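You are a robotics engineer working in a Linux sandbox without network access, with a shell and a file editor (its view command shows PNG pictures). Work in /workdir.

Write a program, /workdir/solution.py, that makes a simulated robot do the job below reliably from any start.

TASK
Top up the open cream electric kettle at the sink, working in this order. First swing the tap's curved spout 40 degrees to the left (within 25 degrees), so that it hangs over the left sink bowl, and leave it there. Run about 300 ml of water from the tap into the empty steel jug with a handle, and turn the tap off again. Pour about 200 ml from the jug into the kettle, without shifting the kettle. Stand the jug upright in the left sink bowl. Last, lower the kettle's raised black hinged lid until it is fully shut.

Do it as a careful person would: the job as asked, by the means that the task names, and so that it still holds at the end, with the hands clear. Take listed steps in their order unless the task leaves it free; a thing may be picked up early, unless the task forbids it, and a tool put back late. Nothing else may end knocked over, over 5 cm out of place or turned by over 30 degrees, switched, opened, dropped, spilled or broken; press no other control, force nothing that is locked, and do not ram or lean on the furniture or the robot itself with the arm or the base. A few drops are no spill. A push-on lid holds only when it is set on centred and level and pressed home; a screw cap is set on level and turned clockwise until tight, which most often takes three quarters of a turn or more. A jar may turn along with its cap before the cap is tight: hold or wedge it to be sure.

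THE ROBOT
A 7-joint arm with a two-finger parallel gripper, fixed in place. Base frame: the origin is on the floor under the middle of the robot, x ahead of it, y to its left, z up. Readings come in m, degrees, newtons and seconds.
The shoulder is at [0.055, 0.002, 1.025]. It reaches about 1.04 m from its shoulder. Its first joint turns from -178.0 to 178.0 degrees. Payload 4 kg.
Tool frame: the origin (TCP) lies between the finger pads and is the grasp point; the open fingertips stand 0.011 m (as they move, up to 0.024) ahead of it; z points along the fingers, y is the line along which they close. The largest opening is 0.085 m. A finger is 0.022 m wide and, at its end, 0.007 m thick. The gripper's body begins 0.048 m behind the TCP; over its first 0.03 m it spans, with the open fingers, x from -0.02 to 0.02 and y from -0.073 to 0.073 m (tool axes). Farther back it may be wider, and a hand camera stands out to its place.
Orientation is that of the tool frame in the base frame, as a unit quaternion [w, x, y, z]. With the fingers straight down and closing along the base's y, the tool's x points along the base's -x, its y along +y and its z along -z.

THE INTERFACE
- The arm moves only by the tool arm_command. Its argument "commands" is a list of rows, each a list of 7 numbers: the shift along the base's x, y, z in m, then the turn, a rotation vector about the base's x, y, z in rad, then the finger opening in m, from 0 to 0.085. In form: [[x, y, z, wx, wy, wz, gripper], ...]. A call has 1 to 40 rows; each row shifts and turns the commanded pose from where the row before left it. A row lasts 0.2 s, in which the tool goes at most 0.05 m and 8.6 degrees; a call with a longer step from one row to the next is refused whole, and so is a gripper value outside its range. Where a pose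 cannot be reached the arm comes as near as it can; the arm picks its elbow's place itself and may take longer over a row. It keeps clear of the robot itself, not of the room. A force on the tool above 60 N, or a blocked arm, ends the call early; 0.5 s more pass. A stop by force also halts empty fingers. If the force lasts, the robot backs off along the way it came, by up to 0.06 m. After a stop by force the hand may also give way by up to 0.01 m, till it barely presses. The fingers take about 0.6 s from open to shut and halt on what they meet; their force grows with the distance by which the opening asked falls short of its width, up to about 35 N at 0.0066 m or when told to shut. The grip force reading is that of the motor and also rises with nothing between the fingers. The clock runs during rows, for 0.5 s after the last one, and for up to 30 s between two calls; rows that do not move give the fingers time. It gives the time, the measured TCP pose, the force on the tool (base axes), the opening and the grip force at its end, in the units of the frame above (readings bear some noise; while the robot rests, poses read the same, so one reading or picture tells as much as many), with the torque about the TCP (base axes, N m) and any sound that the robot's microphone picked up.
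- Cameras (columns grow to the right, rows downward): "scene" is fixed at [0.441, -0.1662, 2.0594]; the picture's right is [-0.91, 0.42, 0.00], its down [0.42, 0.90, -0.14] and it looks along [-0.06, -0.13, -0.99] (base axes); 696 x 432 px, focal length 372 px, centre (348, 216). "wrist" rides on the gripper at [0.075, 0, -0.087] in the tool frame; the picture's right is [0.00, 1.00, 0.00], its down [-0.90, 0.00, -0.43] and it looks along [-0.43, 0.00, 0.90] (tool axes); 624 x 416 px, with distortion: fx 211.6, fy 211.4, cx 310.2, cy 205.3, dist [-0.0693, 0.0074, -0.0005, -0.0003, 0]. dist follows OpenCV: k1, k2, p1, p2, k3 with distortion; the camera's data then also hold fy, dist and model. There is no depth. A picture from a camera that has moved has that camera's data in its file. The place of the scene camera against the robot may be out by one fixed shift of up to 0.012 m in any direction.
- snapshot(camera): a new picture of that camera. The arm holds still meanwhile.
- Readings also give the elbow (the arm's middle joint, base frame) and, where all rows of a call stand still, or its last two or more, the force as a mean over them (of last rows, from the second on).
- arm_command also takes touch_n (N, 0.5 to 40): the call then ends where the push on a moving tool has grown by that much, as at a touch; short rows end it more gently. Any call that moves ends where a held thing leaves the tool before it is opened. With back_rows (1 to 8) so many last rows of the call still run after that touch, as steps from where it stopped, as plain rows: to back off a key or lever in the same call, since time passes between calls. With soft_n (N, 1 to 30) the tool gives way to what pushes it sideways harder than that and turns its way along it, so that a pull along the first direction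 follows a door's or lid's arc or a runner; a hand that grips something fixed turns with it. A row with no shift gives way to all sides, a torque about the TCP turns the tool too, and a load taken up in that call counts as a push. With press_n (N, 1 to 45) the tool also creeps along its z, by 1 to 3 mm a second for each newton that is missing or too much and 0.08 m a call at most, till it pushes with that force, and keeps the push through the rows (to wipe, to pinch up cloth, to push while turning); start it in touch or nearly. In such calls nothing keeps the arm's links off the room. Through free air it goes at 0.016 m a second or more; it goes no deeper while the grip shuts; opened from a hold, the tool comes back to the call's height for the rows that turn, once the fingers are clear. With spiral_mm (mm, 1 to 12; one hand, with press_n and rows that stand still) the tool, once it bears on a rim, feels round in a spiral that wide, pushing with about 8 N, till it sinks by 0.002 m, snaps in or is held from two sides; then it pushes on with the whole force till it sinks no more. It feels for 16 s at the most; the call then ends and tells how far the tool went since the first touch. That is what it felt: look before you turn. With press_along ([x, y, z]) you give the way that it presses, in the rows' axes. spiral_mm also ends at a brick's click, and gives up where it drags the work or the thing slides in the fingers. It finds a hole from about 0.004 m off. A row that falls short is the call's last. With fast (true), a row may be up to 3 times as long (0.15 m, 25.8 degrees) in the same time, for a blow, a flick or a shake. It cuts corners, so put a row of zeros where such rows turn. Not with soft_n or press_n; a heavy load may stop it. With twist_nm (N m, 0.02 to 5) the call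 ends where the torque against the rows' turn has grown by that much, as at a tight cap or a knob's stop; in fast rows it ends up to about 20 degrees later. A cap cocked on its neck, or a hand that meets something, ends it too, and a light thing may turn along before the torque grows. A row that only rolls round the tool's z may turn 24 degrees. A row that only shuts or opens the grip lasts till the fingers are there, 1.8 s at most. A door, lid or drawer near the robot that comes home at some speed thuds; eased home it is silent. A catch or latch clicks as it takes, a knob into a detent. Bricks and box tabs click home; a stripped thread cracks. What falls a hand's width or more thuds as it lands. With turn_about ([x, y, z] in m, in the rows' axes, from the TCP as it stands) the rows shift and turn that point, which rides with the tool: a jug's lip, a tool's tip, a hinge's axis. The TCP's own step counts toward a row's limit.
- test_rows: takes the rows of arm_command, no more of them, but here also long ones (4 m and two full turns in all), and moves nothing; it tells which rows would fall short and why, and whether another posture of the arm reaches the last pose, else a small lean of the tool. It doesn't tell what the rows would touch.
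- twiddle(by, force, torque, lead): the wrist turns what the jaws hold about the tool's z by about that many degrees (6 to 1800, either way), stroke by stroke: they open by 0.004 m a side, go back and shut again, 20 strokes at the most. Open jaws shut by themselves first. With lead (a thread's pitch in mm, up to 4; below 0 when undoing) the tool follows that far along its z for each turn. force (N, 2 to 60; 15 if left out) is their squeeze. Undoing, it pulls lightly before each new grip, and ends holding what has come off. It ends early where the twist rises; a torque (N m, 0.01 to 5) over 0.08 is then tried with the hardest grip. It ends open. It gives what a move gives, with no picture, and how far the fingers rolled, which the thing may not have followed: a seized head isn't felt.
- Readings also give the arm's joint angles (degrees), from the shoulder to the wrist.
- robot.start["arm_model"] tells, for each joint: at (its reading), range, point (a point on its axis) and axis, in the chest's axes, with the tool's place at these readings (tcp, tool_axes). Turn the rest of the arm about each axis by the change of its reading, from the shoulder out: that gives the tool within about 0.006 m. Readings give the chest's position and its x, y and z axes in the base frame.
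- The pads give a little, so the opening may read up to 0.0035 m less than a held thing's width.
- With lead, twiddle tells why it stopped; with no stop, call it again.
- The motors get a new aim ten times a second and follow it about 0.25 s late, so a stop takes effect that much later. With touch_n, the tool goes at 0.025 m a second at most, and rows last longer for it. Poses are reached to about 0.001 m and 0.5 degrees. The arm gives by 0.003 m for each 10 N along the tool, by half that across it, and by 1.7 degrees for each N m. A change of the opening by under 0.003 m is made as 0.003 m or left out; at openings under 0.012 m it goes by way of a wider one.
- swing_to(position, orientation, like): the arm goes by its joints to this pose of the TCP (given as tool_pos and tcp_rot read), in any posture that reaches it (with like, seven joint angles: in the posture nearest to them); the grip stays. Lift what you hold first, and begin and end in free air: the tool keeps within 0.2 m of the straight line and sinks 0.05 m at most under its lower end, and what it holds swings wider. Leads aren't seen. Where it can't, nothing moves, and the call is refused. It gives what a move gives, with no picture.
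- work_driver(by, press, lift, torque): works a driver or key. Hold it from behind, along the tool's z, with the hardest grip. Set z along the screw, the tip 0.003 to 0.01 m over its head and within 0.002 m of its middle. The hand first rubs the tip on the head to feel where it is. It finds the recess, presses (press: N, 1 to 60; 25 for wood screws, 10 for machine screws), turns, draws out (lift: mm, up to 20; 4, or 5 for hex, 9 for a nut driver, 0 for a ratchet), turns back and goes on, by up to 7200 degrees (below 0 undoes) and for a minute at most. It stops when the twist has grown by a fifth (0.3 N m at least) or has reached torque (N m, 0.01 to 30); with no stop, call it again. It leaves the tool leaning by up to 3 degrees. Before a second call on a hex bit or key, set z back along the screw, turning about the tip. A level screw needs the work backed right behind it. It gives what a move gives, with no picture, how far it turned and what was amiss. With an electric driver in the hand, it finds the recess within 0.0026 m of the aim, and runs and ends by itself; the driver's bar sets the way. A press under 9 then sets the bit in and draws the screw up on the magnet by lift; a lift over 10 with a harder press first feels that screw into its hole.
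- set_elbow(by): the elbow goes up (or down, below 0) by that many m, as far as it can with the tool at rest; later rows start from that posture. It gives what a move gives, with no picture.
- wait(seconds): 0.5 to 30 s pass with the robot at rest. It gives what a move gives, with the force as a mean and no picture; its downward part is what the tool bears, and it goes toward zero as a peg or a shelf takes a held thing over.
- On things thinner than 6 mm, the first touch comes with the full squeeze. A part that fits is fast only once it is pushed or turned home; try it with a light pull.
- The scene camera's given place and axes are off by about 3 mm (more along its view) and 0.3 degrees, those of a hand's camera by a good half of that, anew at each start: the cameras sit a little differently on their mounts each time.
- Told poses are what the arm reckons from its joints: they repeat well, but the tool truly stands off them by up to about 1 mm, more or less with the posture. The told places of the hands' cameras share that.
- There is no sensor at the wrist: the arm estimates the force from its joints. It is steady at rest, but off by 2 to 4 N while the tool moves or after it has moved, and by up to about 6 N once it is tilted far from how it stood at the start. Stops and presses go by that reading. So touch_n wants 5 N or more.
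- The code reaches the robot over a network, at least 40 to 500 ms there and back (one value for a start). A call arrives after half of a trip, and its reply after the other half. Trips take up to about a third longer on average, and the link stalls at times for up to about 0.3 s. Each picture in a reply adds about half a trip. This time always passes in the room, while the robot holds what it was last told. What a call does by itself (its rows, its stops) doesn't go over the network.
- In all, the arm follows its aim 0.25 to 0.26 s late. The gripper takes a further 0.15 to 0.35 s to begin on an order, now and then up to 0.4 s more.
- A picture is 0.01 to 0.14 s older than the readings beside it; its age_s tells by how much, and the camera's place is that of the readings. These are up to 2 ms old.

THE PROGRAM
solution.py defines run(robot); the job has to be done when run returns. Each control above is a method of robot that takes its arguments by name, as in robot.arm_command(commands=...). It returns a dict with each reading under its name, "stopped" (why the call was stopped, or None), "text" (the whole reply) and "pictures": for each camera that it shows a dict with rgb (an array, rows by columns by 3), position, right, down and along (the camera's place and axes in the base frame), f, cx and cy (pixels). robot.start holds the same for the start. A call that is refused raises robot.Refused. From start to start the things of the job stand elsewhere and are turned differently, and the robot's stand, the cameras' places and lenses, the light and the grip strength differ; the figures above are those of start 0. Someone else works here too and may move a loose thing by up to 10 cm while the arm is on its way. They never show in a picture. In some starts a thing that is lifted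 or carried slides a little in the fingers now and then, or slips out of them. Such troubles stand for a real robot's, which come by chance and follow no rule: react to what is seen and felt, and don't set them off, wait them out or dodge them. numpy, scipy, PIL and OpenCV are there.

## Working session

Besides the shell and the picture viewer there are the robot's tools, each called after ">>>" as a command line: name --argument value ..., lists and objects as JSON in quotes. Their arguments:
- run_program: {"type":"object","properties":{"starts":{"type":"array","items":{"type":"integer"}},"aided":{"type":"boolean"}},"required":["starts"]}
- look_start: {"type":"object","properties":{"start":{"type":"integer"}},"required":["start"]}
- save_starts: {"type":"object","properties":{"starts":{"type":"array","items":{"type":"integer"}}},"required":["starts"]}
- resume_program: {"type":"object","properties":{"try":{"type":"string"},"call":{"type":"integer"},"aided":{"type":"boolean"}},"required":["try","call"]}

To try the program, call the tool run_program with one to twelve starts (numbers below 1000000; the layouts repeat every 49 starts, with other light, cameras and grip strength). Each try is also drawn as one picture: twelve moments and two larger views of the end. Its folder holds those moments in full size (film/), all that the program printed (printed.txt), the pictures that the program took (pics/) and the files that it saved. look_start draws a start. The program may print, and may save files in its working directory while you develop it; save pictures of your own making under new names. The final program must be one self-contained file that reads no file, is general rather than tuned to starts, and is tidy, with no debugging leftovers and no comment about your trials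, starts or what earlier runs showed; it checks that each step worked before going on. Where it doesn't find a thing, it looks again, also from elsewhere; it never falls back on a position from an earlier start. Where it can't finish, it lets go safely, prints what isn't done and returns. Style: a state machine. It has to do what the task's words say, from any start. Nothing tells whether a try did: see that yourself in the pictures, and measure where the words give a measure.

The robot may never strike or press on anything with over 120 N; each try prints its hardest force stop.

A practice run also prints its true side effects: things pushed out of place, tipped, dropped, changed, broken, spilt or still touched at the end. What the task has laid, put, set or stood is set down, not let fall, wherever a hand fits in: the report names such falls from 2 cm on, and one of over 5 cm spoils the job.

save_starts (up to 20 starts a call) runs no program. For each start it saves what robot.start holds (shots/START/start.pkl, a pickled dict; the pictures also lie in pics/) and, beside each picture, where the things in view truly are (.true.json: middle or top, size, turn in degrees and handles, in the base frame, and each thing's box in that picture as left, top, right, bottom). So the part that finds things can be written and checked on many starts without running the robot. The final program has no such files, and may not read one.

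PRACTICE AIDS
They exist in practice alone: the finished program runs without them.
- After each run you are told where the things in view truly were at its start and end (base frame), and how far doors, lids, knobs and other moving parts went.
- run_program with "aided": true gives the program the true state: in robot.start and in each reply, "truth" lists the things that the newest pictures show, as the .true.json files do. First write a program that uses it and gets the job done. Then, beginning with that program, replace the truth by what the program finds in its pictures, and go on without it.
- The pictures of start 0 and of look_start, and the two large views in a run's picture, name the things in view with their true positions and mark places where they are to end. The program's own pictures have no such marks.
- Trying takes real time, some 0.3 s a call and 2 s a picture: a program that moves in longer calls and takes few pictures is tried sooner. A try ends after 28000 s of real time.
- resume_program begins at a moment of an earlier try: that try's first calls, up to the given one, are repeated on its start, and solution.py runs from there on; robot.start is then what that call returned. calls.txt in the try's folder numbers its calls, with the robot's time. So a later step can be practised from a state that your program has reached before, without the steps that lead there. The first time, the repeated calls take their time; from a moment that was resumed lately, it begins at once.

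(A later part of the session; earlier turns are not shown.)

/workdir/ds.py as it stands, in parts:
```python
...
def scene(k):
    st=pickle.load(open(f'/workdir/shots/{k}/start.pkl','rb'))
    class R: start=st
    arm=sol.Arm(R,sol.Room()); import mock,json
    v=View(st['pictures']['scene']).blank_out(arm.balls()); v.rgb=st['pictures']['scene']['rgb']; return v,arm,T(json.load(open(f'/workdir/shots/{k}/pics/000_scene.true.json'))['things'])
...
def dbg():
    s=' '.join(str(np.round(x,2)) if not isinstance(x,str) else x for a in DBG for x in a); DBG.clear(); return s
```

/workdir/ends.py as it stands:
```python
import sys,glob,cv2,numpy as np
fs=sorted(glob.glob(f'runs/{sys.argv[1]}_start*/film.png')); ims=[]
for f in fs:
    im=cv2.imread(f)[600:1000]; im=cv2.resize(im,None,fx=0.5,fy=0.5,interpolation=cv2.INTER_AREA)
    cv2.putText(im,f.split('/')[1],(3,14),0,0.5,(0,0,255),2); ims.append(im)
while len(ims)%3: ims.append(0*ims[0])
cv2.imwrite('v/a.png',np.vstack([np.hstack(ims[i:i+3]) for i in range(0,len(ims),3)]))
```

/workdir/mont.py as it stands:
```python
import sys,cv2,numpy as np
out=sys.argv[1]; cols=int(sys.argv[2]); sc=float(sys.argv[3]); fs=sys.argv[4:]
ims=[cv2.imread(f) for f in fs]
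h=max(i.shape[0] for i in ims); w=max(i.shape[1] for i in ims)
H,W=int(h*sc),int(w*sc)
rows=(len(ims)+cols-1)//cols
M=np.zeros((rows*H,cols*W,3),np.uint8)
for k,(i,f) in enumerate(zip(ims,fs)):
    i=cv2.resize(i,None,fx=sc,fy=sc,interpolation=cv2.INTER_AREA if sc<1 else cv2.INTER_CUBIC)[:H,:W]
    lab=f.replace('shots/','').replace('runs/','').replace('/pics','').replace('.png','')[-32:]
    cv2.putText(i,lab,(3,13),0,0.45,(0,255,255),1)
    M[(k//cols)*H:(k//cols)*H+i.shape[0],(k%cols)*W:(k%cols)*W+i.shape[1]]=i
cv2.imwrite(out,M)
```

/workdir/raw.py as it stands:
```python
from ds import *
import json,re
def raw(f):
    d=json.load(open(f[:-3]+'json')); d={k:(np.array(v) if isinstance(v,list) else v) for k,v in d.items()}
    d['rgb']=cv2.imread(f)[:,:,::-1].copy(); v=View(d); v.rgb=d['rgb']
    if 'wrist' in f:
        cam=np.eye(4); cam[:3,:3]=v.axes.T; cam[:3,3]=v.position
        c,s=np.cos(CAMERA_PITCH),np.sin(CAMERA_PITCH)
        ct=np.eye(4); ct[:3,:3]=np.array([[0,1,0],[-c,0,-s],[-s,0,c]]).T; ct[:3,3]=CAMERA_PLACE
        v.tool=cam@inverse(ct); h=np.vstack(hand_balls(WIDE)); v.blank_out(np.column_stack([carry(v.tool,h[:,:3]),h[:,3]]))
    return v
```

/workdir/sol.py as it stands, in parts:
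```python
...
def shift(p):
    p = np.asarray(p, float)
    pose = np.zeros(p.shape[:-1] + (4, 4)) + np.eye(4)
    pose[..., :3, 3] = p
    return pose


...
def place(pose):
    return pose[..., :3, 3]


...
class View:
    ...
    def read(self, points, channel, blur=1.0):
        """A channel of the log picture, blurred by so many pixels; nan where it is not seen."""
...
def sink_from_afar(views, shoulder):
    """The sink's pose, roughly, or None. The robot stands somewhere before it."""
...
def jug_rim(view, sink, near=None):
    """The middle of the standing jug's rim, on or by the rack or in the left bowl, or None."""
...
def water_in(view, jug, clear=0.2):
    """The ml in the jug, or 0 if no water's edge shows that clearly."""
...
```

>>> run_program --starts '[391,392,393,394,395,396,397,398,399,400,401,402]'

```text
start 391: the program ran to its end; ended at 346 s after 127 calls; force stops 0; side effects: none; picture: runs/039_start391/film.png
truly, at the start (base frame, m): tap spout middle [0.495, -0.549, 1.193], turned to 0.0 degrees (shut 0.0, open 75.0); steel jug middle [0.835, 0.042, 0.96], turned 93.0 degrees; kettle middle [0.198, -0.584, 0.743], turned 158.0 degrees; left sink bowl top [0.509, -0.276, 0.645], turned -135.0 degrees; kettle lid middle [0.178, -0.576, 0.901], turned to 81.8 degrees (shut 0.0, open 82.0)
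truly, at the end (base frame, m): tap spout middle [0.557, -0.528, 1.193], turned to -40.4 degrees (shut 0.0, open 75.0); steel jug middle [0.526, -0.311, 0.695], turned 73.0 degrees; kettle middle [0.198, -0.584, 0.743], turned 157.0 degrees; left sink bowl top [0.509, -0.276, 0.645], turned -135.0 degrees; kettle lid middle [0.224, -0.595, 0.844], turned to -0.0 degrees (shut 0.0, open 82.0); tap lever middle [0.511, -0.606, 0.967], turned to -0.0 degrees (shut 0.0, open 50.0); kettle switch middle [0.213, -0.486, 0.667], turned to 0.0 degrees (shut 0.0, open 14.0); washing-up liquid bottle middle [0.537, -0.718, 1.01], turned -129.0 degrees; spray head middle [0.563, -0.398, 1.056], turned to 9.9 degrees (shut 0.0, open 30.0); bottle cap middle [0.537, -0.718, 1.13], turned -129.0 degrees
truly, parts that move: tap spout turns from 0 (shut) to 75 (open) degrees: 0 at the start, -40.4 to 0 on the way, -40.4 at the end; kettle lid turns from 0 (shut) to 82 (open) degrees: 81.8 at the start, -0 to 81.8 on the way, -0 at the end; spray head turns from 0 (shut) to 30 (open) degrees: 10 at the start, 9.9 to 10 on the way, 9.9 at the end; tap lever turns from 0 (shut) to 50 (open) degrees: 0 at the start, 0 to 16.6 on the way, -0 at the end; teal tongs arm turns from -3 (shut) to 4 (open) degrees: -3 at the start, -3 to -3 on the way, -3 at the end; tongs arm turns from 0 (shut) to 20 (open) degrees: -0 at the start, -0 to -0 on the way, -0 at the end; kettle switch turns from 0 (shut) to 14 (open) degrees: 0 at the start, 0 to 0 on the way, 0 at the end
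Trying to pick up the jug: the jug has moved.
Ran about 290 ml and poured about 195 ml.
The job is done.

start 392: the program ran to its end; ended at 306 s after 116 calls; force stops 0; side effects: none; picture: runs/039_start392/film.png
truly, at the start (base frame, m): tap spout middle [0.46, -0.584, 1.193], turned to 0.0 degrees (shut 0.0, open 75.0); steel jug middle [0.719, -0.064, 0.96], turned 112.0 degrees; kettle middle [0.166, -0.696, 0.743], turned -89.0 degrees; left sink bowl top [0.474, -0.311, 0.645], turned -135.0 degrees; kettle lid middle [0.166, -0.718, 0.901], turned to 81.8 degrees (shut 0.0, open 82.0)
truly, at the end (base frame, m): tap spout middle [0.521, -0.563, 1.193], turned to -40.3 degrees (shut 0.0, open 75.0); steel jug middle [0.5, -0.353, 0.695], turned 109.0 degrees; kettle middle [0.166, -0.696, 0.743], turned -89.0 degrees; left sink bowl top [0.474, -0.311, 0.645], turned -135.0 degrees; kettle lid middle [0.166, -0.668, 0.844], turned to -0.0 degrees (shut 0.0, open 82.0); tap lever middle [0.476, -0.641, 0.967], turned to -0.0 degrees (shut 0.0, open 50.0); washing-up liquid bottle middle [0.443, -0.812, 1.01], turned -129.0 degrees; bottle cap middle [0.443, -0.812, 1.13], turned -129.0 degrees; kettle switch middle [0.069, -0.721, 0.667], turned to 0.0 degrees (shut 0.0, open 14.0); spray head middle [0.527, -0.434, 1.056], turned to 10.0 degrees (shut 0.0, open 30.0)
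truly, parts that move: tap spout turns from 0 (shut) to 75 (open) degrees: 0 at the start, -40.3 to 0 on the way, -40.3 at the end; kettle lid turns from 0 (shut) to 82 (open) degrees: 81.8 at the start, -0 to 81.8 on the way, -0 at the end; spray head turns from 0 (shut) to 30 (open) degrees: 10 at the start, 10 to 10 on the way, 10 at the end; teal tongs arm turns from -3 (shut) to 4 (open) degrees: -3 at the start, -3 to -3 on the way, -3 at the end; tap lever turns from 0 (shut) to 50 (open) degrees: 0 at the start, 0 to 16.5 on the way, -0 at the end; tongs arm turns from 0 (shut) to 20 (open) degrees: -0 at the start, -0 to -0 on the way, -0 at the end; kettle switch turns from 0 (shut) to 14 (open) degrees: 0 at the start, 0 to 0 on the way, 0 at the end
Ran about 296 ml and poured about 203 ml.
The job is done.

start 393: the program ran to its end; ended at 342 s after 123 calls; force stops 0; side effects: none; picture: runs/039_start393/film.png
truly, at the start (base frame, m): tap spout middle [0.425, -0.549, 1.193], turned to 0.0 degrees (shut 0.0, open 75.0); steel jug middle [0.718, 0.027, 0.96], turned -146.0 degrees; kettle middle [0.138, -0.66, 0.743], turned 99.0 degrees; left sink bowl top [0.438, -0.276, 0.645], turned -135.0 degrees; kettle lid middle [0.134, -0.639, 0.901], turned to 81.8 degrees (shut 0.0, open 82.0)
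truly, at the end (base frame, m): tap spout middle [0.486, -0.528, 1.193], turned to -40.3 degrees (shut 0.0, open 75.0); steel jug middle [0.451, -0.341, 0.695], turned 149.0 degrees; kettle middle [0.138, -0.66, 0.743], turned 99.0 degrees; left sink bowl top [0.438, -0.276, 0.645], turned -135.0 degrees; kettle lid middle [0.142, -0.688, 0.844], turned to -0.0 degrees (shut 0.0, open 82.0); tap lever middle [0.44, -0.606, 0.967], turned to -0.0 degrees (shut 0.0, open 50.0); washing-up liquid bottle middle [0.46, -0.724, 1.01], turned -129.0 degrees; bottle cap middle [0.46, -0.724, 1.13], turned -129.0 degrees; kettle switch middle [0.23, -0.62, 0.667], turned to 0.0 degrees (shut 0.0, open 14.0); spray head middle [0.492, -0.398, 1.056], turned to 10.0 degrees (shut 0.0, open 30.0)
truly, parts that move: tap spout turns from 0 (shut) to 75 (open) degrees: 0 at the start, -40.3 to 0 on the way, -40.3 at the end; kettle lid turns from 0 (shut) to 82 (open) degrees: 81.8 at the start, -0 to 81.8 on the way, -0 at the end; spray head turns from 0 (shut) to 30 (open) degrees: 10 at the start, 10 to 10 on the way, 10 at the end; tap lever turns from 0 (shut) to 50 (open) degrees: 0 at the start, 0 to 16.3 on the way, -0 at the end; teal tongs arm turns from -3 (shut) to 4 (open) degrees: -3 at the start, -3 to -3 on the way, -3 at the end; tongs arm turns from 0 (shut) to 20 (open) degrees: -0 at the start, -0 to -0 on the way, -0 at the end; kettle switch turns from 0 (shut) to 14 (open) degrees: 0 at the start, 0 to 0 on the way, 0 at the end
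Ran about 297 ml and poured about 193 ml.
The job is done.

start 394: the program ran to its end; ended at 375 s after 145 calls; force stops 0; side effects: none; picture: runs/039_start394/film.png
truly, at the start (base frame, m): tap spout middle [0.46, -0.584, 1.193], turned to 0.0 degrees (shut 0.0, open 75.0); steel jug middle [0.735, -0.05, 0.96], turned -63.0 degrees; kettle middle [0.236, -0.759, 0.743], turned -154.0 degrees; left sink bowl top [0.474, -0.311, 0.645], turned -135.0 degrees; kettle lid middle [0.217, -0.769, 0.901], turned to 81.8 degrees (shut 0.0, open 82.0)
truly, at the end (base frame, m): tap spout middle [0.521, -0.563, 1.193], turned to -40.1 degrees (shut 0.0, open 75.0); steel jug middle [0.514, -0.339, 0.695], turned 157.0 degrees; kettle middle [0.236, -0.759, 0.743], turned -154.0 degrees; left sink bowl top [0.474, -0.311, 0.645], turned -135.0 degrees; kettle lid middle [0.262, -0.747, 0.844], turned to -0.0 degrees (shut 0.0, open 82.0); tap lever middle [0.476, -0.641, 0.967], turned to -0.0 degrees (shut 0.0, open 50.0); washing-up liquid bottle middle [0.496, -0.758, 1.01], turned -129.0 degrees; bottle cap middle [0.496, -0.758, 1.13], turned -129.0 degrees; kettle switch middle [0.172, -0.683, 0.667], turned to 0.0 degrees (shut 0.0, open 14.0); spray head middle [0.527, -0.434, 1.056], turned to 9.9 degrees (shut 0.0, open 30.0)
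truly, parts that move: tap spout turns from 0 (shut) to 75 (open) degrees: 0 at the start, -40.1 to 0 on the way, -40.1 at the end; kettle lid turns from 0 (shut) to 82 (open) degrees: 81.8 at the start, -0 to 81.8 on the way, -0 at the end; spray head turns from 0 (shut) to 30 (open) degrees: 10 at the start, 9.9 to 10 on the way, 9.9 at the end; tap lever turns from 0 (shut) to 50 (open) degrees: 0 at the start, 0 to 16.5 on the way, -0 at the end; teal tongs arm turns from -3 (shut) to 4 (open) degrees: -3 at the start, -3 to -3 on the way, -3 at the end; tongs arm turns from 0 (shut) to 20 (open) degrees: -0 at the start, -0 to -0 on the way, -0 at the end; kettle switch turns from 0 (shut) to 14 (open) degrees: 0 at the start, 0 to 0 on the way, 0 at the end
Ran about 282 ml and poured about 198 ml.
The job is done.

start 395: the program ran to its end; ended at 313 s after 118 calls; force stops 0; side effects: none; picture: runs/039_start395/film.png
truly, at the start (base frame, m): tap spout middle [0.46, -0.584, 1.193], turned to 0.0 degrees (shut 0.0, open 75.0); steel jug middle [0.829, 0.073, 0.96], turned -52.0 degrees; kettle middle [0.153, -0.561, 0.743], turned 30.0 degrees; left sink bowl top [0.474, -0.311, 0.645], turned -135.0 degrees; kettle lid middle [0.172, -0.55, 0.901], turned to 81.8 degrees (shut 0.0, open 82.0)
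truly, at the end (base frame, m): tap spout middle [0.521, -0.563, 1.193], turned to -39.9 degrees (shut 0.0, open 75.0); steel jug middle [0.481, -0.314, 0.695], turned -44.0 degrees; kettle middle [0.153, -0.561, 0.743], turned 30.0 degrees; left sink bowl top [0.474, -0.311, 0.645], turned -135.0 degrees; kettle lid middle [0.129, -0.575, 0.844], turned to -0.0 degrees (shut 0.0, open 82.0); tap lever middle [0.476, -0.641, 0.967], turned to -0.0 degrees (shut 0.0, open 50.0); kettle switch middle [0.222, -0.633, 0.667], turned to 0.0 degrees (shut 0.0, open 14.0); spray head middle [0.526, -0.433, 1.056], turned to 10.0 degrees (shut 0.0, open 30.0); washing-up liquid bottle middle [0.487, -0.767, 1.01], turned -129.0 degrees
truly, parts that move: tap spout turns from 0 (shut) to 75 (open) degrees: 0 at the start, -39.9 to 0 on the way, -39.9 at the end; kettle lid turns from 0 (shut) to 82 (open) degrees: 81.8 at the start, -0 to 81.8 on the way, -0 at the end; spray head turns from 0 (shut) to 30 (open) degrees: 10 at the start, 10 to 10 on the way, 10 at the end; tap lever turns from 0 (shut) to 50 (open) degrees: 0 at the start, 0 to 16.6 on the way, -0 at the end; teal tongs arm turns from -3 (shut) to 4 (open) degrees: -3 at the start, -3 to -3 on the way, -3 at the end; tongs arm turns from 0 (shut) to 20 (open) degrees: -0 at the start, -0 to -0 on the way, -0 at the end; kettle switch turns from 0 (shut) to 14 (open) degrees: 0 at the start, 0 to 0 on the way, 0 at the end
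Ran about 289 ml and poured about 198 ml.
The job is done.

start 396: the program ran to its end; ended at 348 s after 118 calls; force stops 0; side effects: none; picture: runs/039_start396/film.png
truly, at the start (base frame, m): tap spout middle [0.46, -0.584, 1.193], turned to 0.0 degrees (shut 0.0, open 75.0); steel jug middle [0.691, -0.12, 0.96], turned 91.0 degrees; kettle middle [0.108, -0.566, 0.743], turned 143.0 degrees; left sink bowl top [0.474, -0.311, 0.645], turned -135.0 degrees; kettle lid middle [0.09, -0.554, 0.901], turned to 81.8 degrees (shut 0.0, open 82.0)
truly, at the end (base frame, m): tap spout middle [0.52, -0.563, 1.193], turned to -39.6 degrees (shut 0.0, open 75.0); steel jug middle [0.491, -0.351, 0.695], turned 84.0 degrees; kettle middle [0.108, -0.566, 0.743], turned 143.0 degrees; left sink bowl top [0.474, -0.311, 0.645], turned -135.0 degrees; kettle lid middle [0.13, -0.584, 0.844], turned to -0.0 degrees (shut 0.0, open 82.0); kettle switch middle [0.147, -0.475, 0.667], turned to 0.0 degrees (shut 0.0, open 14.0); tap lever middle [0.476, -0.641, 0.967], turned to -0.0 degrees (shut 0.0, open 50.0); spray head middle [0.525, -0.433, 1.056], turned to 9.9 degrees (shut 0.0, open 30.0); washing-up liquid bottle middle [0.443, -0.811, 1.01], turned -129.0 degrees; bottle cap middle [0.443, -0.811, 1.13], turned -129.0 degrees
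truly, parts that move: tap spout turns from 0 (shut) to 75 (open) degrees: 0 at the start, -39.6 to 0.4 on the way, -39.6 at the end; kettle lid turns from 0 (shut) to 82 (open) degrees: 81.8 at the start, -0 to 81.8 on the way, -0 at the end; spray head turns from 0 (shut) to 30 (open) degrees: 10 at the start, 9.9 to 10 on the way, 9.9 at the end; teal tongs arm turns from -3 (shut) to 4 (open) degrees: -3 at the start, -3 to -3 on the way, -3 at the end; tap lever turns from 0 (shut) to 50 (open) degrees: 0 at the start, 0 to 16.6 on the way, -0 at the end; tongs arm turns from 0 (shut) to 20 (open) degrees: -0 at the start, -0 to -0 on the way, -0 at the end; kettle switch turns from 0 (shut) to 14 (open) degrees: 0 at the start, 0 to 0 on the way, 0 at the end
Ran about 297 ml and poured about 197 ml.
The job is done.

start 397: the program ran to its end; ended at 374 s after 120 calls; force stops 0; side effects: none; picture: runs/039_start397/film.png
truly, at the start (base frame, m): tap spout middle [0.425, -0.549, 1.193], turned to 0.0 degrees (shut 0.0, open 75.0); steel jug middle [0.612, -0.078, 0.96], turned 118.0 degrees; kettle middle [0.2, -0.634, 0.743], turned -16.0 degrees; left sink bowl top [0.438, -0.276, 0.645], turned -135.0 degrees; kettle lid middle [0.221, -0.64, 0.901], turned to 81.8 degrees (shut 0.0, open 82.0)
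truly, at the end (base frame, m): tap spout middle [0.485, -0.528, 1.193], turned to -39.8 degrees (shut 0.0, open 75.0); steel jug middle [0.462, -0.315, 0.695], turned 94.0 degrees; kettle middle [0.2, -0.634, 0.743], turned -17.0 degrees; kettle lid middle [0.173, -0.626, 0.844], turned to -0.0 degrees (shut 0.0, open 82.0); tap lever middle [0.44, -0.606, 0.967], turned to -0.0 degrees (shut 0.0, open 50.0); washing-up liquid bottle middle [0.404, -0.78, 1.01], turned -129.0 degrees; bottle cap middle [0.404, -0.78, 1.13], turned -129.0 degrees; spray head middle [0.49, -0.398, 1.056], turned to 9.9 degrees (shut 0.0, open 30.0); kettle switch middle [0.195, -0.733, 0.667], turned to 0.0 degrees (shut 0.0, open 14.0)
truly, parts that move: tap spout turns from 0 (shut) to 75 (open) degrees: 0 at the start, -39.8 to 0.4 on the way, -39.8 at the end; kettle lid turns from 0 (shut) to 82 (open) degrees: 81.8 at the start, -0 to 81.8 on the way, -0 at the end; spray head turns from 0 (shut) to 30 (open) degrees: 10 at the start, 9.9 to 10 on the way, 9.9 at the end; tap lever turns from 0 (shut) to 50 (open) degrees: 0 at the start, 0 to 16.6 on the way, -0 at the end; teal tongs arm turns from -3 (shut) to 4 (open) degrees: -3 at the start, -3 to -3 on the way, -3 at the end; tongs arm turns from 0 (shut) to 20 (open) degrees: -0 at the start, -0 to -0 on the way, -0 at the end; kettle switch turns from 0 (shut) to 14 (open) degrees: 0 at the start, 0 to 0 on the way, 0 at the end
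Ran about 309 ml and poured about 191 ml.
The job is done.

start 398: the program ran to its end; ended at 414 s after 151 calls; force stops 0; side effects: none; picture: runs/039_start398/film.png
truly, at the start (base frame, m): tap spout middle [0.495, -0.549, 1.193], turned to 0.0 degrees (shut 0.0, open 75.0); steel jug middle [0.723, -0.072, 0.96], turned -55.0 degrees; kettle middle [0.12, -0.598, 0.743], turned 146.0 degrees; left sink bowl top [0.509, -0.276, 0.645], turned -135.0 degrees; kettle lid middle [0.101, -0.586, 0.901], turned to 81.8 degrees (shut 0.0, open 82.0)
truly, at the end (base frame, m): tap spout middle [0.556, -0.528, 1.193], turned to -40.2 degrees (shut 0.0, open 75.0); steel jug middle [0.519, -0.285, 0.695], turned -35.0 degrees; kettle middle [0.12, -0.598, 0.743], turned 146.0 degrees; kettle lid middle [0.143, -0.614, 0.844], turned to -0.0 degrees (shut 0.0, open 82.0); kettle switch middle [0.153, -0.504, 0.667], turned to 0.0 degrees (shut 0.0, open 14.0); tap lever middle [0.511, -0.606, 0.967], turned to -0.0 degrees (shut 0.0, open 50.0); washing-up liquid bottle middle [0.53, -0.724, 1.01], turned -129.0 degrees; bottle cap middle [0.53, -0.724, 1.13], turned -129.0 degrees
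truly, parts that move: tap spout turns from 0 (shut) to 75 (open) degrees: 0 at the start, -40.2 to 0 on the way, -40.2 at the end; kettle lid turns from 0 (shut) to 82 (open) degrees: 81.8 at the start, -0 to 81.8 on the way, -0 at the end; spray head turns from 0 (shut) to 30 (open) degrees: 10 at the start, 10 to 10 on the way, 10 at the end; teal tongs arm turns from -3 (shut) to 4 (open) degrees: -3 at the start, -3 to -3 on the way, -3 at the end; tap lever turns from 0 (shut) to 50 (open) degrees: 0 at the start, 0 to 16.8 on the way, -0 at the end; tongs arm turns from 0 (shut) to 20 (open) degrees: -0 at the start, -0 to -0 on the way, -0 at the end; kettle switch turns from 0 (shut) to 14 (open) degrees: 0 at the start, 0 to 0 on the way, 0 at the end
Trying to pick up the jug: the jug has moved.
Trying to take the full jug: the jug gives way in the fingers.
Ran about 296 ml and poured about 198 ml.
The job is done.

start 399: the program ran to its end; ended at 304 s after 116 calls; force stops 0; side effects: none; picture: runs/039_start399/film.png
truly, at the start (base frame, m): tap spout middle [0.495, -0.62, 1.193], turned to 0.0 degrees (shut 0.0, open 75.0); steel jug middle [0.744, -0.065, 0.96], turned -60.0 degrees; kettle middle [0.253, -0.662, 0.743], turned -63.0 degrees; left sink bowl top [0.509, -0.346, 0.645], turned -135.0 degrees; kettle lid middle [0.264, -0.681, 0.901], turned to 81.8 degrees (shut 0.0, open 82.0)
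truly, at the end (base frame, m): tap spout middle [0.556, -0.598, 1.193], turned to -39.9 degrees (shut 0.0, open 75.0); steel jug middle [0.511, -0.362, 0.695], turned -25.0 degrees; kettle middle [0.253, -0.662, 0.743], turned -63.0 degrees; left sink bowl top [0.509, -0.346, 0.645], turned -135.0 degrees; kettle lid middle [0.241, -0.636, 0.844], turned to -0.0 degrees (shut 0.0, open 82.0); tap lever middle [0.511, -0.676, 0.967], turned to -0.0 degrees (shut 0.0, open 50.0); spray head middle [0.561, -0.469, 1.056], turned to 10.0 degrees (shut 0.0, open 30.0); washing-up liquid bottle middle [0.477, -0.848, 1.01], turned -129.0 degrees; bottle cap middle [0.477, -0.848, 1.13], turned -129.0 degrees; kettle switch middle [0.179, -0.727, 0.667], turned to 0.0 degrees (shut 0.0, open 14.0)
truly, parts that move: tap spout turns from 0 (shut) to 75 (open) degrees: 0 at the start, -39.9 to 0.2 on the way, -39.9 at the end; kettle lid turns from 0 (shut) to 82 (open) degrees: 81.8 at the start, -0 to 81.8 on the way, -0 at the end; spray head turns from 0 (shut) to 30 (open) degrees: 10 at the start, 10 to 10 on the way, 10 at the end; teal tongs arm turns from -3 (shut) to 4 (open) degrees: -3 at the start, -3 to -3 on the way, -3 at the end; tongs arm turns from 0 (shut) to 20 (open) degrees: -0 at the start, -0 to -0 on the way, -0 at the end; tap lever turns from 0 (shut) to 50 (open) degrees: 0 at the start, 0 to 16.7 on the way, -0 at the end; kettle switch turns from 0 (shut) to 14 (open) degrees: 0 at the start, 0 to 0 on the way, 0 at the end
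Ran about 296 ml and poured about 195 ml.
The job is done.

start 400: the program ran to its end; ended at 368 s after 129 calls; force stops 0; side effects: none; picture: runs/039_start400/film.png
truly, at the start (base frame, m): tap spout middle [0.46, -0.513, 1.193], turned to 0.0 degrees (shut 0.0, open 75.0); steel jug middle [0.761, 0.064, 0.96], turned -32.0 degrees; kettle middle [0.26, -0.6, 0.743], turned 50.0 degrees; left sink bowl top [0.474, -0.24, 0.645], turned -135.0 degrees; kettle lid middle [0.273, -0.583, 0.901], turned to 81.8 degrees (shut 0.0, open 82.0); drain tray middle [0.866, -0.002, 0.923], turned -130.0 degrees; teal tongs arm middle [0.834, -0.206, 1.047], turned to -3.0 degrees (shut -3.0, open 4.0)
truly, at the end (base frame, m): tap spout middle [0.52, -0.492, 1.193], turned to -39.6 degrees (shut 0.0, open 75.0); steel jug middle [0.474, -0.259, 0.695], turned -18.0 degrees; kettle middle [0.26, -0.6, 0.743], turned 50.0 degrees; left sink bowl top [0.474, -0.24, 0.645], turned -135.0 degrees; kettle lid middle [0.241, -0.621, 0.844], turned to -0.0 degrees (shut 0.0, open 82.0); tap lever middle [0.476, -0.57, 0.967], turned to -0.0 degrees (shut 0.0, open 50.0); washing-up liquid bottle middle [0.499, -0.684, 1.01], turned -129.0 degrees; bottle cap middle [0.499, -0.684, 1.13], turned -129.0 degrees; spray head middle [0.525, -0.363, 1.056], turned to 10.0 degrees (shut 0.0, open 30.0); kettle switch middle [0.349, -0.643, 0.667], turned to 0.0 degrees (shut 0.0, open 14.0)
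truly, parts that move: tap spout turns from 0 (shut) to 75 (open) degrees: 0 at the start, -39.6 to 0.1 on the way, -39.6 at the end; kettle lid turns from 0 (shut) to 82 (open) degrees: 81.8 at the start, -0 to 81.8 on the way, -0 at the end; teal tongs arm turns from -3 (shut) to 4 (open) degrees: -3 at the start, -3 to -3 on the way, -3 at the end; spray head turns from 0 (shut) to 30 (open) degrees: 10 at the start, 10 to 10 on the way, 10 at the end; tap lever turns from 0 (shut) to 50 (open) degrees: 0 at the start, 0 to 16.3 on the way, -0 at the end; tongs arm turns from 0 (shut) to 20 (open) degrees: -0 at the start, -0 to -0 on the way, -0 at the end; kettle switch turns from 0 (shut) to 14 (open) degrees: 0 at the start, 0 to 0 on the way, 0 at the end
Trying to pick up the jug: the jug has moved.
Ran about 293 ml and poured about 190 ml.
The job is done.

start 401: the program ran to its end; ended at 312 s after 119 calls; force stops 0; side effects: none; picture: runs/039_start401/film.png
truly, at the start (base frame, m): tap spout middle [0.389, -0.584, 1.193], turned to 0.0 degrees (shut 0.0, open 75.0); steel jug middle [0.741, -0.032, 0.96], turned 152.0 degrees; kettle middle [0.119, -0.606, 0.743], turned 86.0 degrees; left sink bowl top [0.403, -0.311, 0.645], turned -135.0 degrees; kettle lid middle [0.12, -0.584, 0.901], turned to 81.8 degrees (shut 0.0, open 82.0); drain tray middle [0.738, -0.129, 0.923], turned -130.0 degrees
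truly, at the end (base frame, m): tap spout middle [0.449, -0.563, 1.193], turned to -39.1 degrees (shut 0.0, open 75.0); steel jug middle [0.435, -0.341, 0.695], turned 141.0 degrees; kettle middle [0.119, -0.606, 0.743], turned 86.0 degrees; left sink bowl top [0.403, -0.311, 0.645], turned -135.0 degrees; kettle lid middle [0.116, -0.634, 0.844], turned to -0.0 degrees (shut 0.0, open 82.0); tap lever middle [0.405, -0.641, 0.967], turned to -0.0 degrees (shut 0.0, open 50.0); washing-up liquid bottle middle [0.373, -0.811, 1.01], turned -129.0 degrees; bottle cap middle [0.373, -0.811, 1.13], turned -129.0 degrees; spray head middle [0.452, -0.433, 1.056], turned to 10.0 degrees (shut 0.0, open 30.0); kettle switch middle [0.217, -0.589, 0.667], turned to 0.0 degrees (shut 0.0, open 14.0)
truly, parts that move: tap spout turns from 0 (shut) to 75 (open) degrees: 0 at the start, -39.1 to 0.5 on the way, -39.1 at the end; kettle lid turns from 0 (shut) to 82 (open) degrees: 81.8 at the start, -0 to 81.8 on the way, -0 at the end; spray head turns from 0 (shut) to 30 (open) degrees: 10 at the start, 10 to 10 on the way, 10 at the end; teal tongs arm turns from -3 (shut) to 4 (open) degrees: -3 at the start, -3 to -3 on the way, -3 at the end; tongs arm turns from 0 (shut) to 20 (open) degrees: -0 at the start, -0 to -0 on the way, -0 at the end; tap lever turns from 0 (shut) to 50 (open) degrees: 0 at the start, 0 to 16.6 on the way, -0 at the end; kettle switch turns from 0 (shut) to 14 (open) degrees: 0 at the start, 0 to 0 on the way, 0 at the end
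Ran about 296 ml and poured about 201 ml.
The job is done.

start 402: the program ran to its end; ended at 343 s after 129 calls; force stops 0; side effects: none; picture: runs/039_start402/film.png
truly, at the start (base frame, m): tap spout middle [0.495, -0.549, 1.193], turned to 0.0 degrees (shut 0.0, open 75.0); steel jug middle [0.818, 0.031, 0.96], turned 25.0 degrees; kettle middle [0.264, -0.716, 0.743], turned -122.0 degrees; left sink bowl top [0.509, -0.276, 0.645], turned -135.0 degrees; kettle lid middle [0.253, -0.735, 0.901], turned to 81.8 degrees (shut 0.0, open 82.0)
truly, at the end (base frame, m): tap spout middle [0.557, -0.528, 1.193], turned to -40.2 degrees (shut 0.0, open 75.0); steel jug middle [0.502, -0.314, 0.695], turned -71.0 degrees; kettle middle [0.264, -0.716, 0.743], turned -122.0 degrees; left sink bowl top [0.509, -0.276, 0.645], turned -135.0 degrees; kettle lid middle [0.279, -0.693, 0.844], turned to -0.0 degrees (shut 0.0, open 82.0); tap lever middle [0.511, -0.606, 0.967], turned to -0.0 degrees (shut 0.0, open 50.0); washing-up liquid bottle middle [0.522, -0.733, 1.01], turned -129.0 degrees; bottle cap middle [0.522, -0.733, 1.13], turned -129.0 degrees; spray head middle [0.562, -0.398, 1.056], turned to 10.0 degrees (shut 0.0, open 30.0); kettle switch middle [0.169, -0.685, 0.667], turned to 0.0 degrees (shut 0.0, open 14.0)
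truly, parts that move: tap spout turns from 0 (shut) to 75 (open) degrees: 0 at the start, -40.2 to 0 on the way, -40.2 at the end; kettle lid turns from 0 (shut) to 82 (open) degrees: 81.8 at the start, -0 to 81.8 on the way, -0 at the end; spray head turns from 0 (shut) to 30 (open) degrees: 10 at the start, 10 to 10 on the way, 10 at the end; tap lever turns from 0 (shut) to 50 (open) degrees: 0 at the start, 0 to 16.6 on the way, -0 at the end; teal tongs arm turns from -3 (shut) to 4 (open) degrees: -3 at the start, -3 to -3 on the way, -3 at the end; tongs arm turns from 0 (shut) to 20 (open) degrees: -0 at the start, -0 to -0 on the way, -0 at the end; kettle switch turns from 0 (shut) to 14 (open) degrees: 0 at the start, 0 to 0 on the way, 0 at the end
Trying to pick up the jug: the jug has moved.
Ran about 285 ml and poured about 205 ml.
The job is done.
```

```bash
cd /workdir; cp solution.py fallback_039.py; python3 ends.py 039; grep -c wait runs/039_start*/calls.txt | tr '\n' ' '; grep -c "scene.png" <(ls runs/039_start394/pics)
```

```text
runs/039_start391/calls.txt:1 runs/039_start392/calls.txt:1 runs/039_start393/calls.txt:1 runs/039_start394/calls.txt:3 runs/039_start395/calls.txt:1 runs/039_start396/calls.txt:1 runs/039_start397/calls.txt:1 runs/039_start398/calls.txt:1 runs/039_start399/calls.txt:1 runs/039_start400/calls.txt:1 runs/039_start401/calls.txt:1 runs/039_start402/calls.txt:1 4
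```

View /workdir/v/a.png

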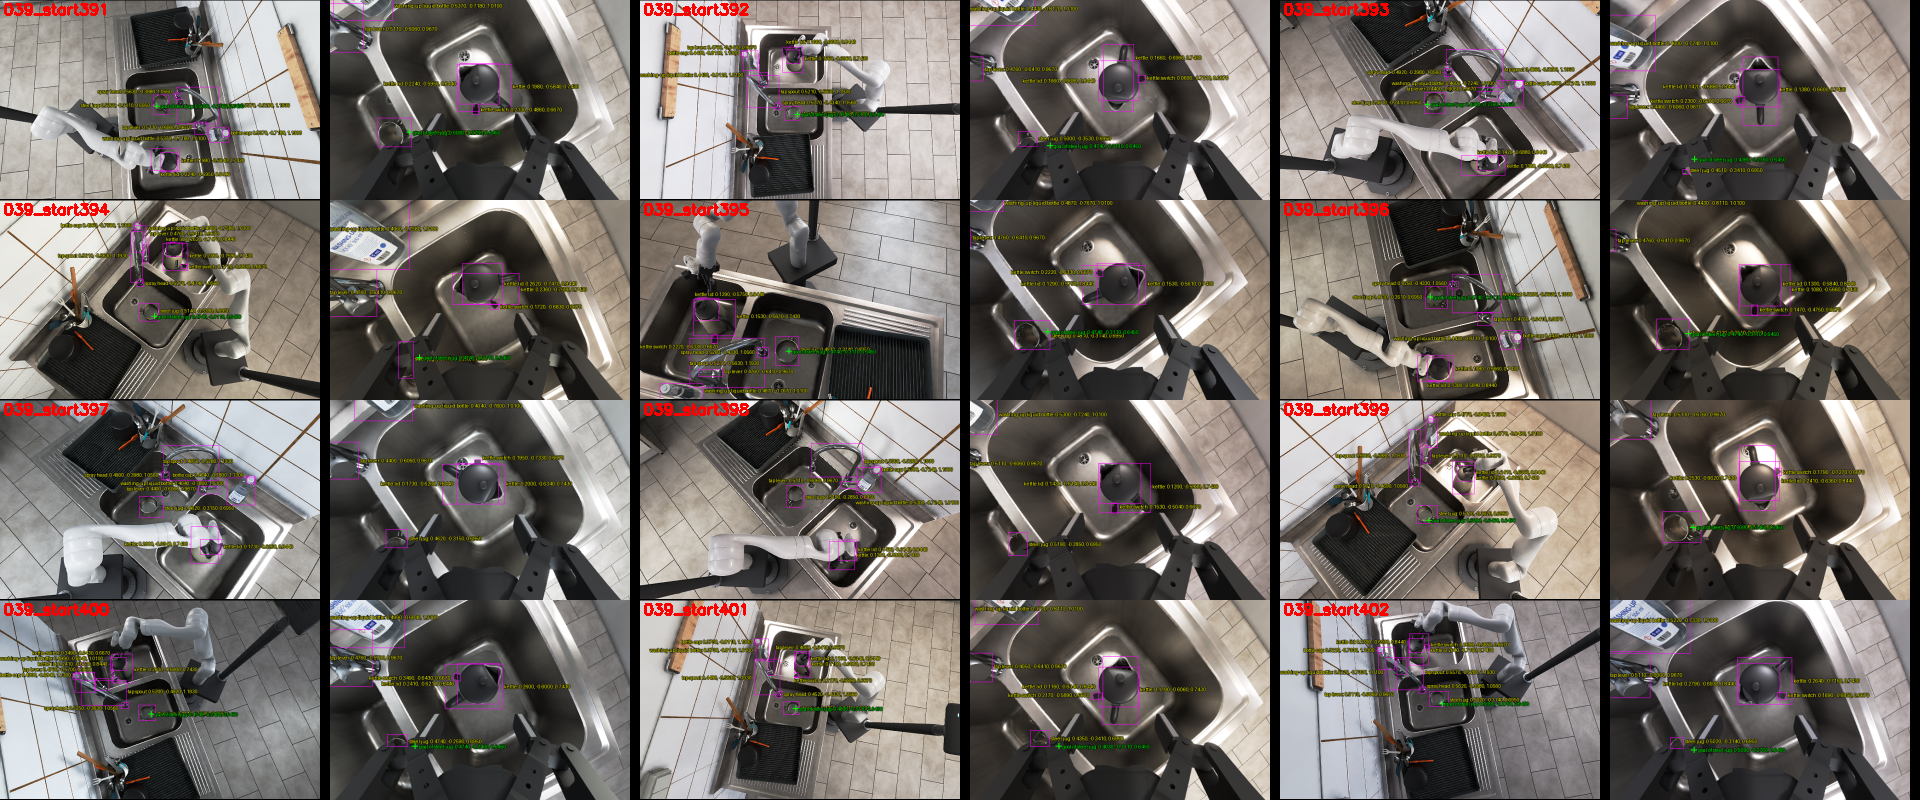

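```bash
cd /workdir; sed -n 92,130p runs/039_start394/calls.txt | tr '\n' ';'; P=runs/039_start394/pics; ls $P/*wrist.png | tail -12 | head -9 | xargs python3 mont.py v/a.png 3 0.7
```

```text
92 234.9 s arm_command;93 236.7 s arm_command;94 239.3 s swing_to;95 242.8 s arm_command;96 242.9 s snapshot;97 247.1 s arm_command;98 248.7 s arm_command;99 250.2 s arm_command;100 250.3 s snapshot;101 256.5 s arm_command;102 256.6 s snapshot;103 264.8 s arm_command;104 264.8 s snapshot;105 273.4 s arm_command;106 273.5 s snapshot;107 277.9 s arm_command;108 277.9 s snapshot;109 285.5 s arm_command;110 286.7 s arm_command;111 289.2 s wait;112 289.3 s snapshot;113 292.5 s arm_command;114 295.1 s wait;115 295.1 s snapshot;116 298.1 s arm_command;117 298.2 s snapshot;118 306.0 s arm_command;119 307.2 s arm_command;120 309.7 s wait;121 309.8 s snapshot;122 316.6 s arm_command;123 323.8 s arm_command;124 323.9 s snapshot;125 327.6 s arm_command;126 329.7 s arm_command;127 331.7 s arm_command;128 333.6 s arm_command;129 333.7 s snapshot;130 336.0 s arm_command;
```

View /workdir/v/a.png

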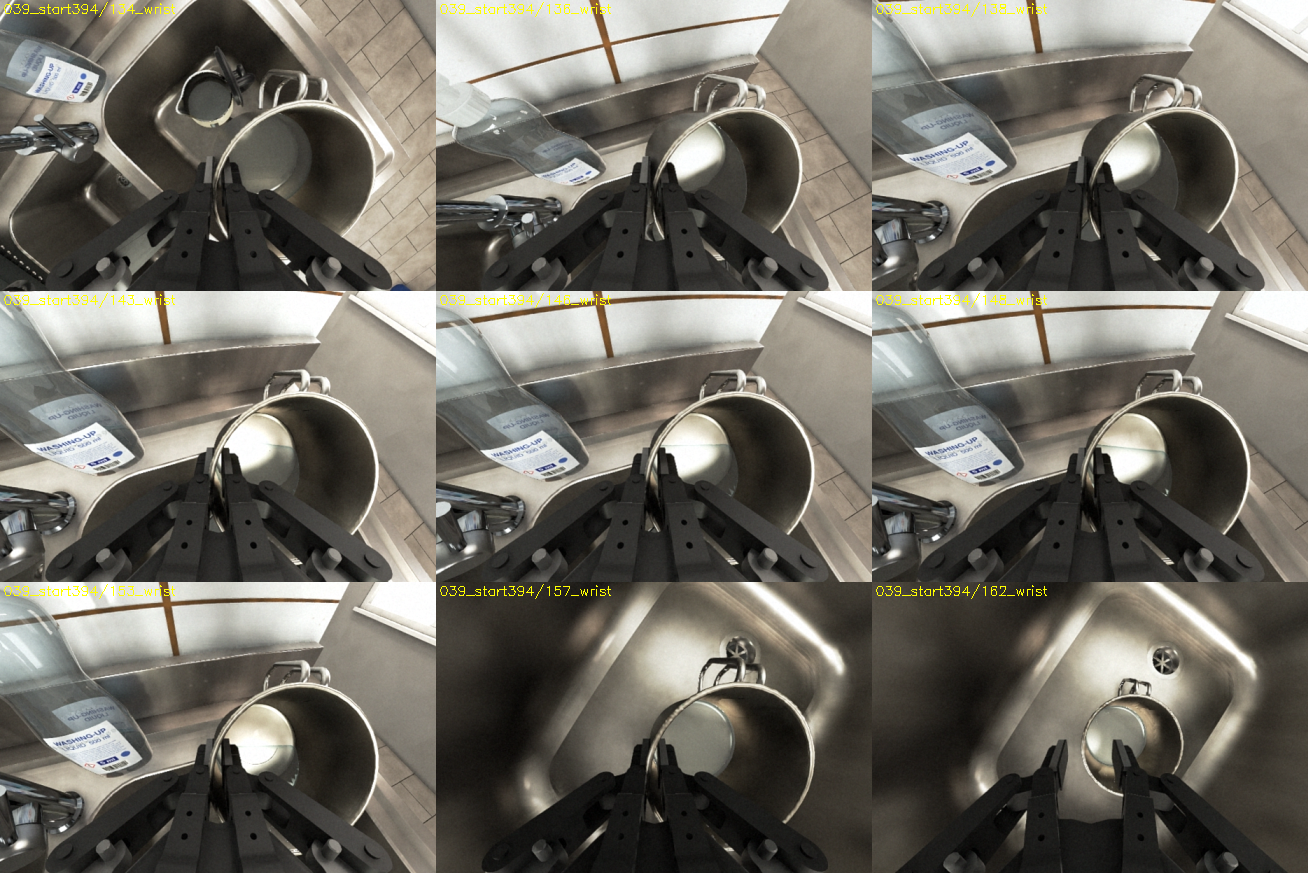

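```bash
cd /workdir; export OMP_NUM_THREADS=1; cat > t37.py <<'E'
from raw import *
import re
for d in sorted(glob.glob(f'runs/{sys.argv[1]}_start*')):
    P=d+'/pics/'; sink=sink_from_afar([raw(P+'001_scene.png')],np.array([0.055,0.002,1.025]))
    a,b=map(int,re.search(r'Ran about (\d+) ml and poured about (\d+)',open(d+'/printed.txt').read()).groups())
    out=None
    for f in sorted(glob.glob(P+'*_wrist.png'))[::-1][:7]:
        v=raw(f)
        if place(v.tool)[2]>0.82: continue
        rim=jug_rim(v,sink)
        if rim is not None:
            dbg(); out=(f[-13:-10],round(water_in(v,shift(rim),0.1)),dbg()); break
    print(d[5:],'program: left',a-b,'standing picture:',out)
E
python3 t37.py 039
```

```text
039_start391 program: left 95 standing picture: ('142', 89, 'water 0.3')
039_start392 program: left 93 standing picture: ('131', 91, 'water 0.31')
039_start393 program: left 104 standing picture: ('138', 87, 'water 0.39')
039_start394 program: left 84 standing picture: ('162', 79, 'water 0.36')
039_start395 program: left 91 standing picture: ('132', 71, 'water 0.38')
039_start396 program: left 100 standing picture: ('134', 100, 'water 0.35')
039_start397 program: left 118 standing picture: ('137', 121, 'water 0.31')
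039_start398 program: left 98 standing picture: ('168', 98, 'water 0.35')
039_start399 program: left 101 standing picture: ('130', 87, 'water 0.32')
039_start400 program: left 103 standing picture: ('147', 102, 'water 0.35')
039_start401 program: left 95 standing picture: ('133', 85, 'water 0.33')
039_start402 program: left 80 standing picture: ('147', 58, 'water 0.33')
```

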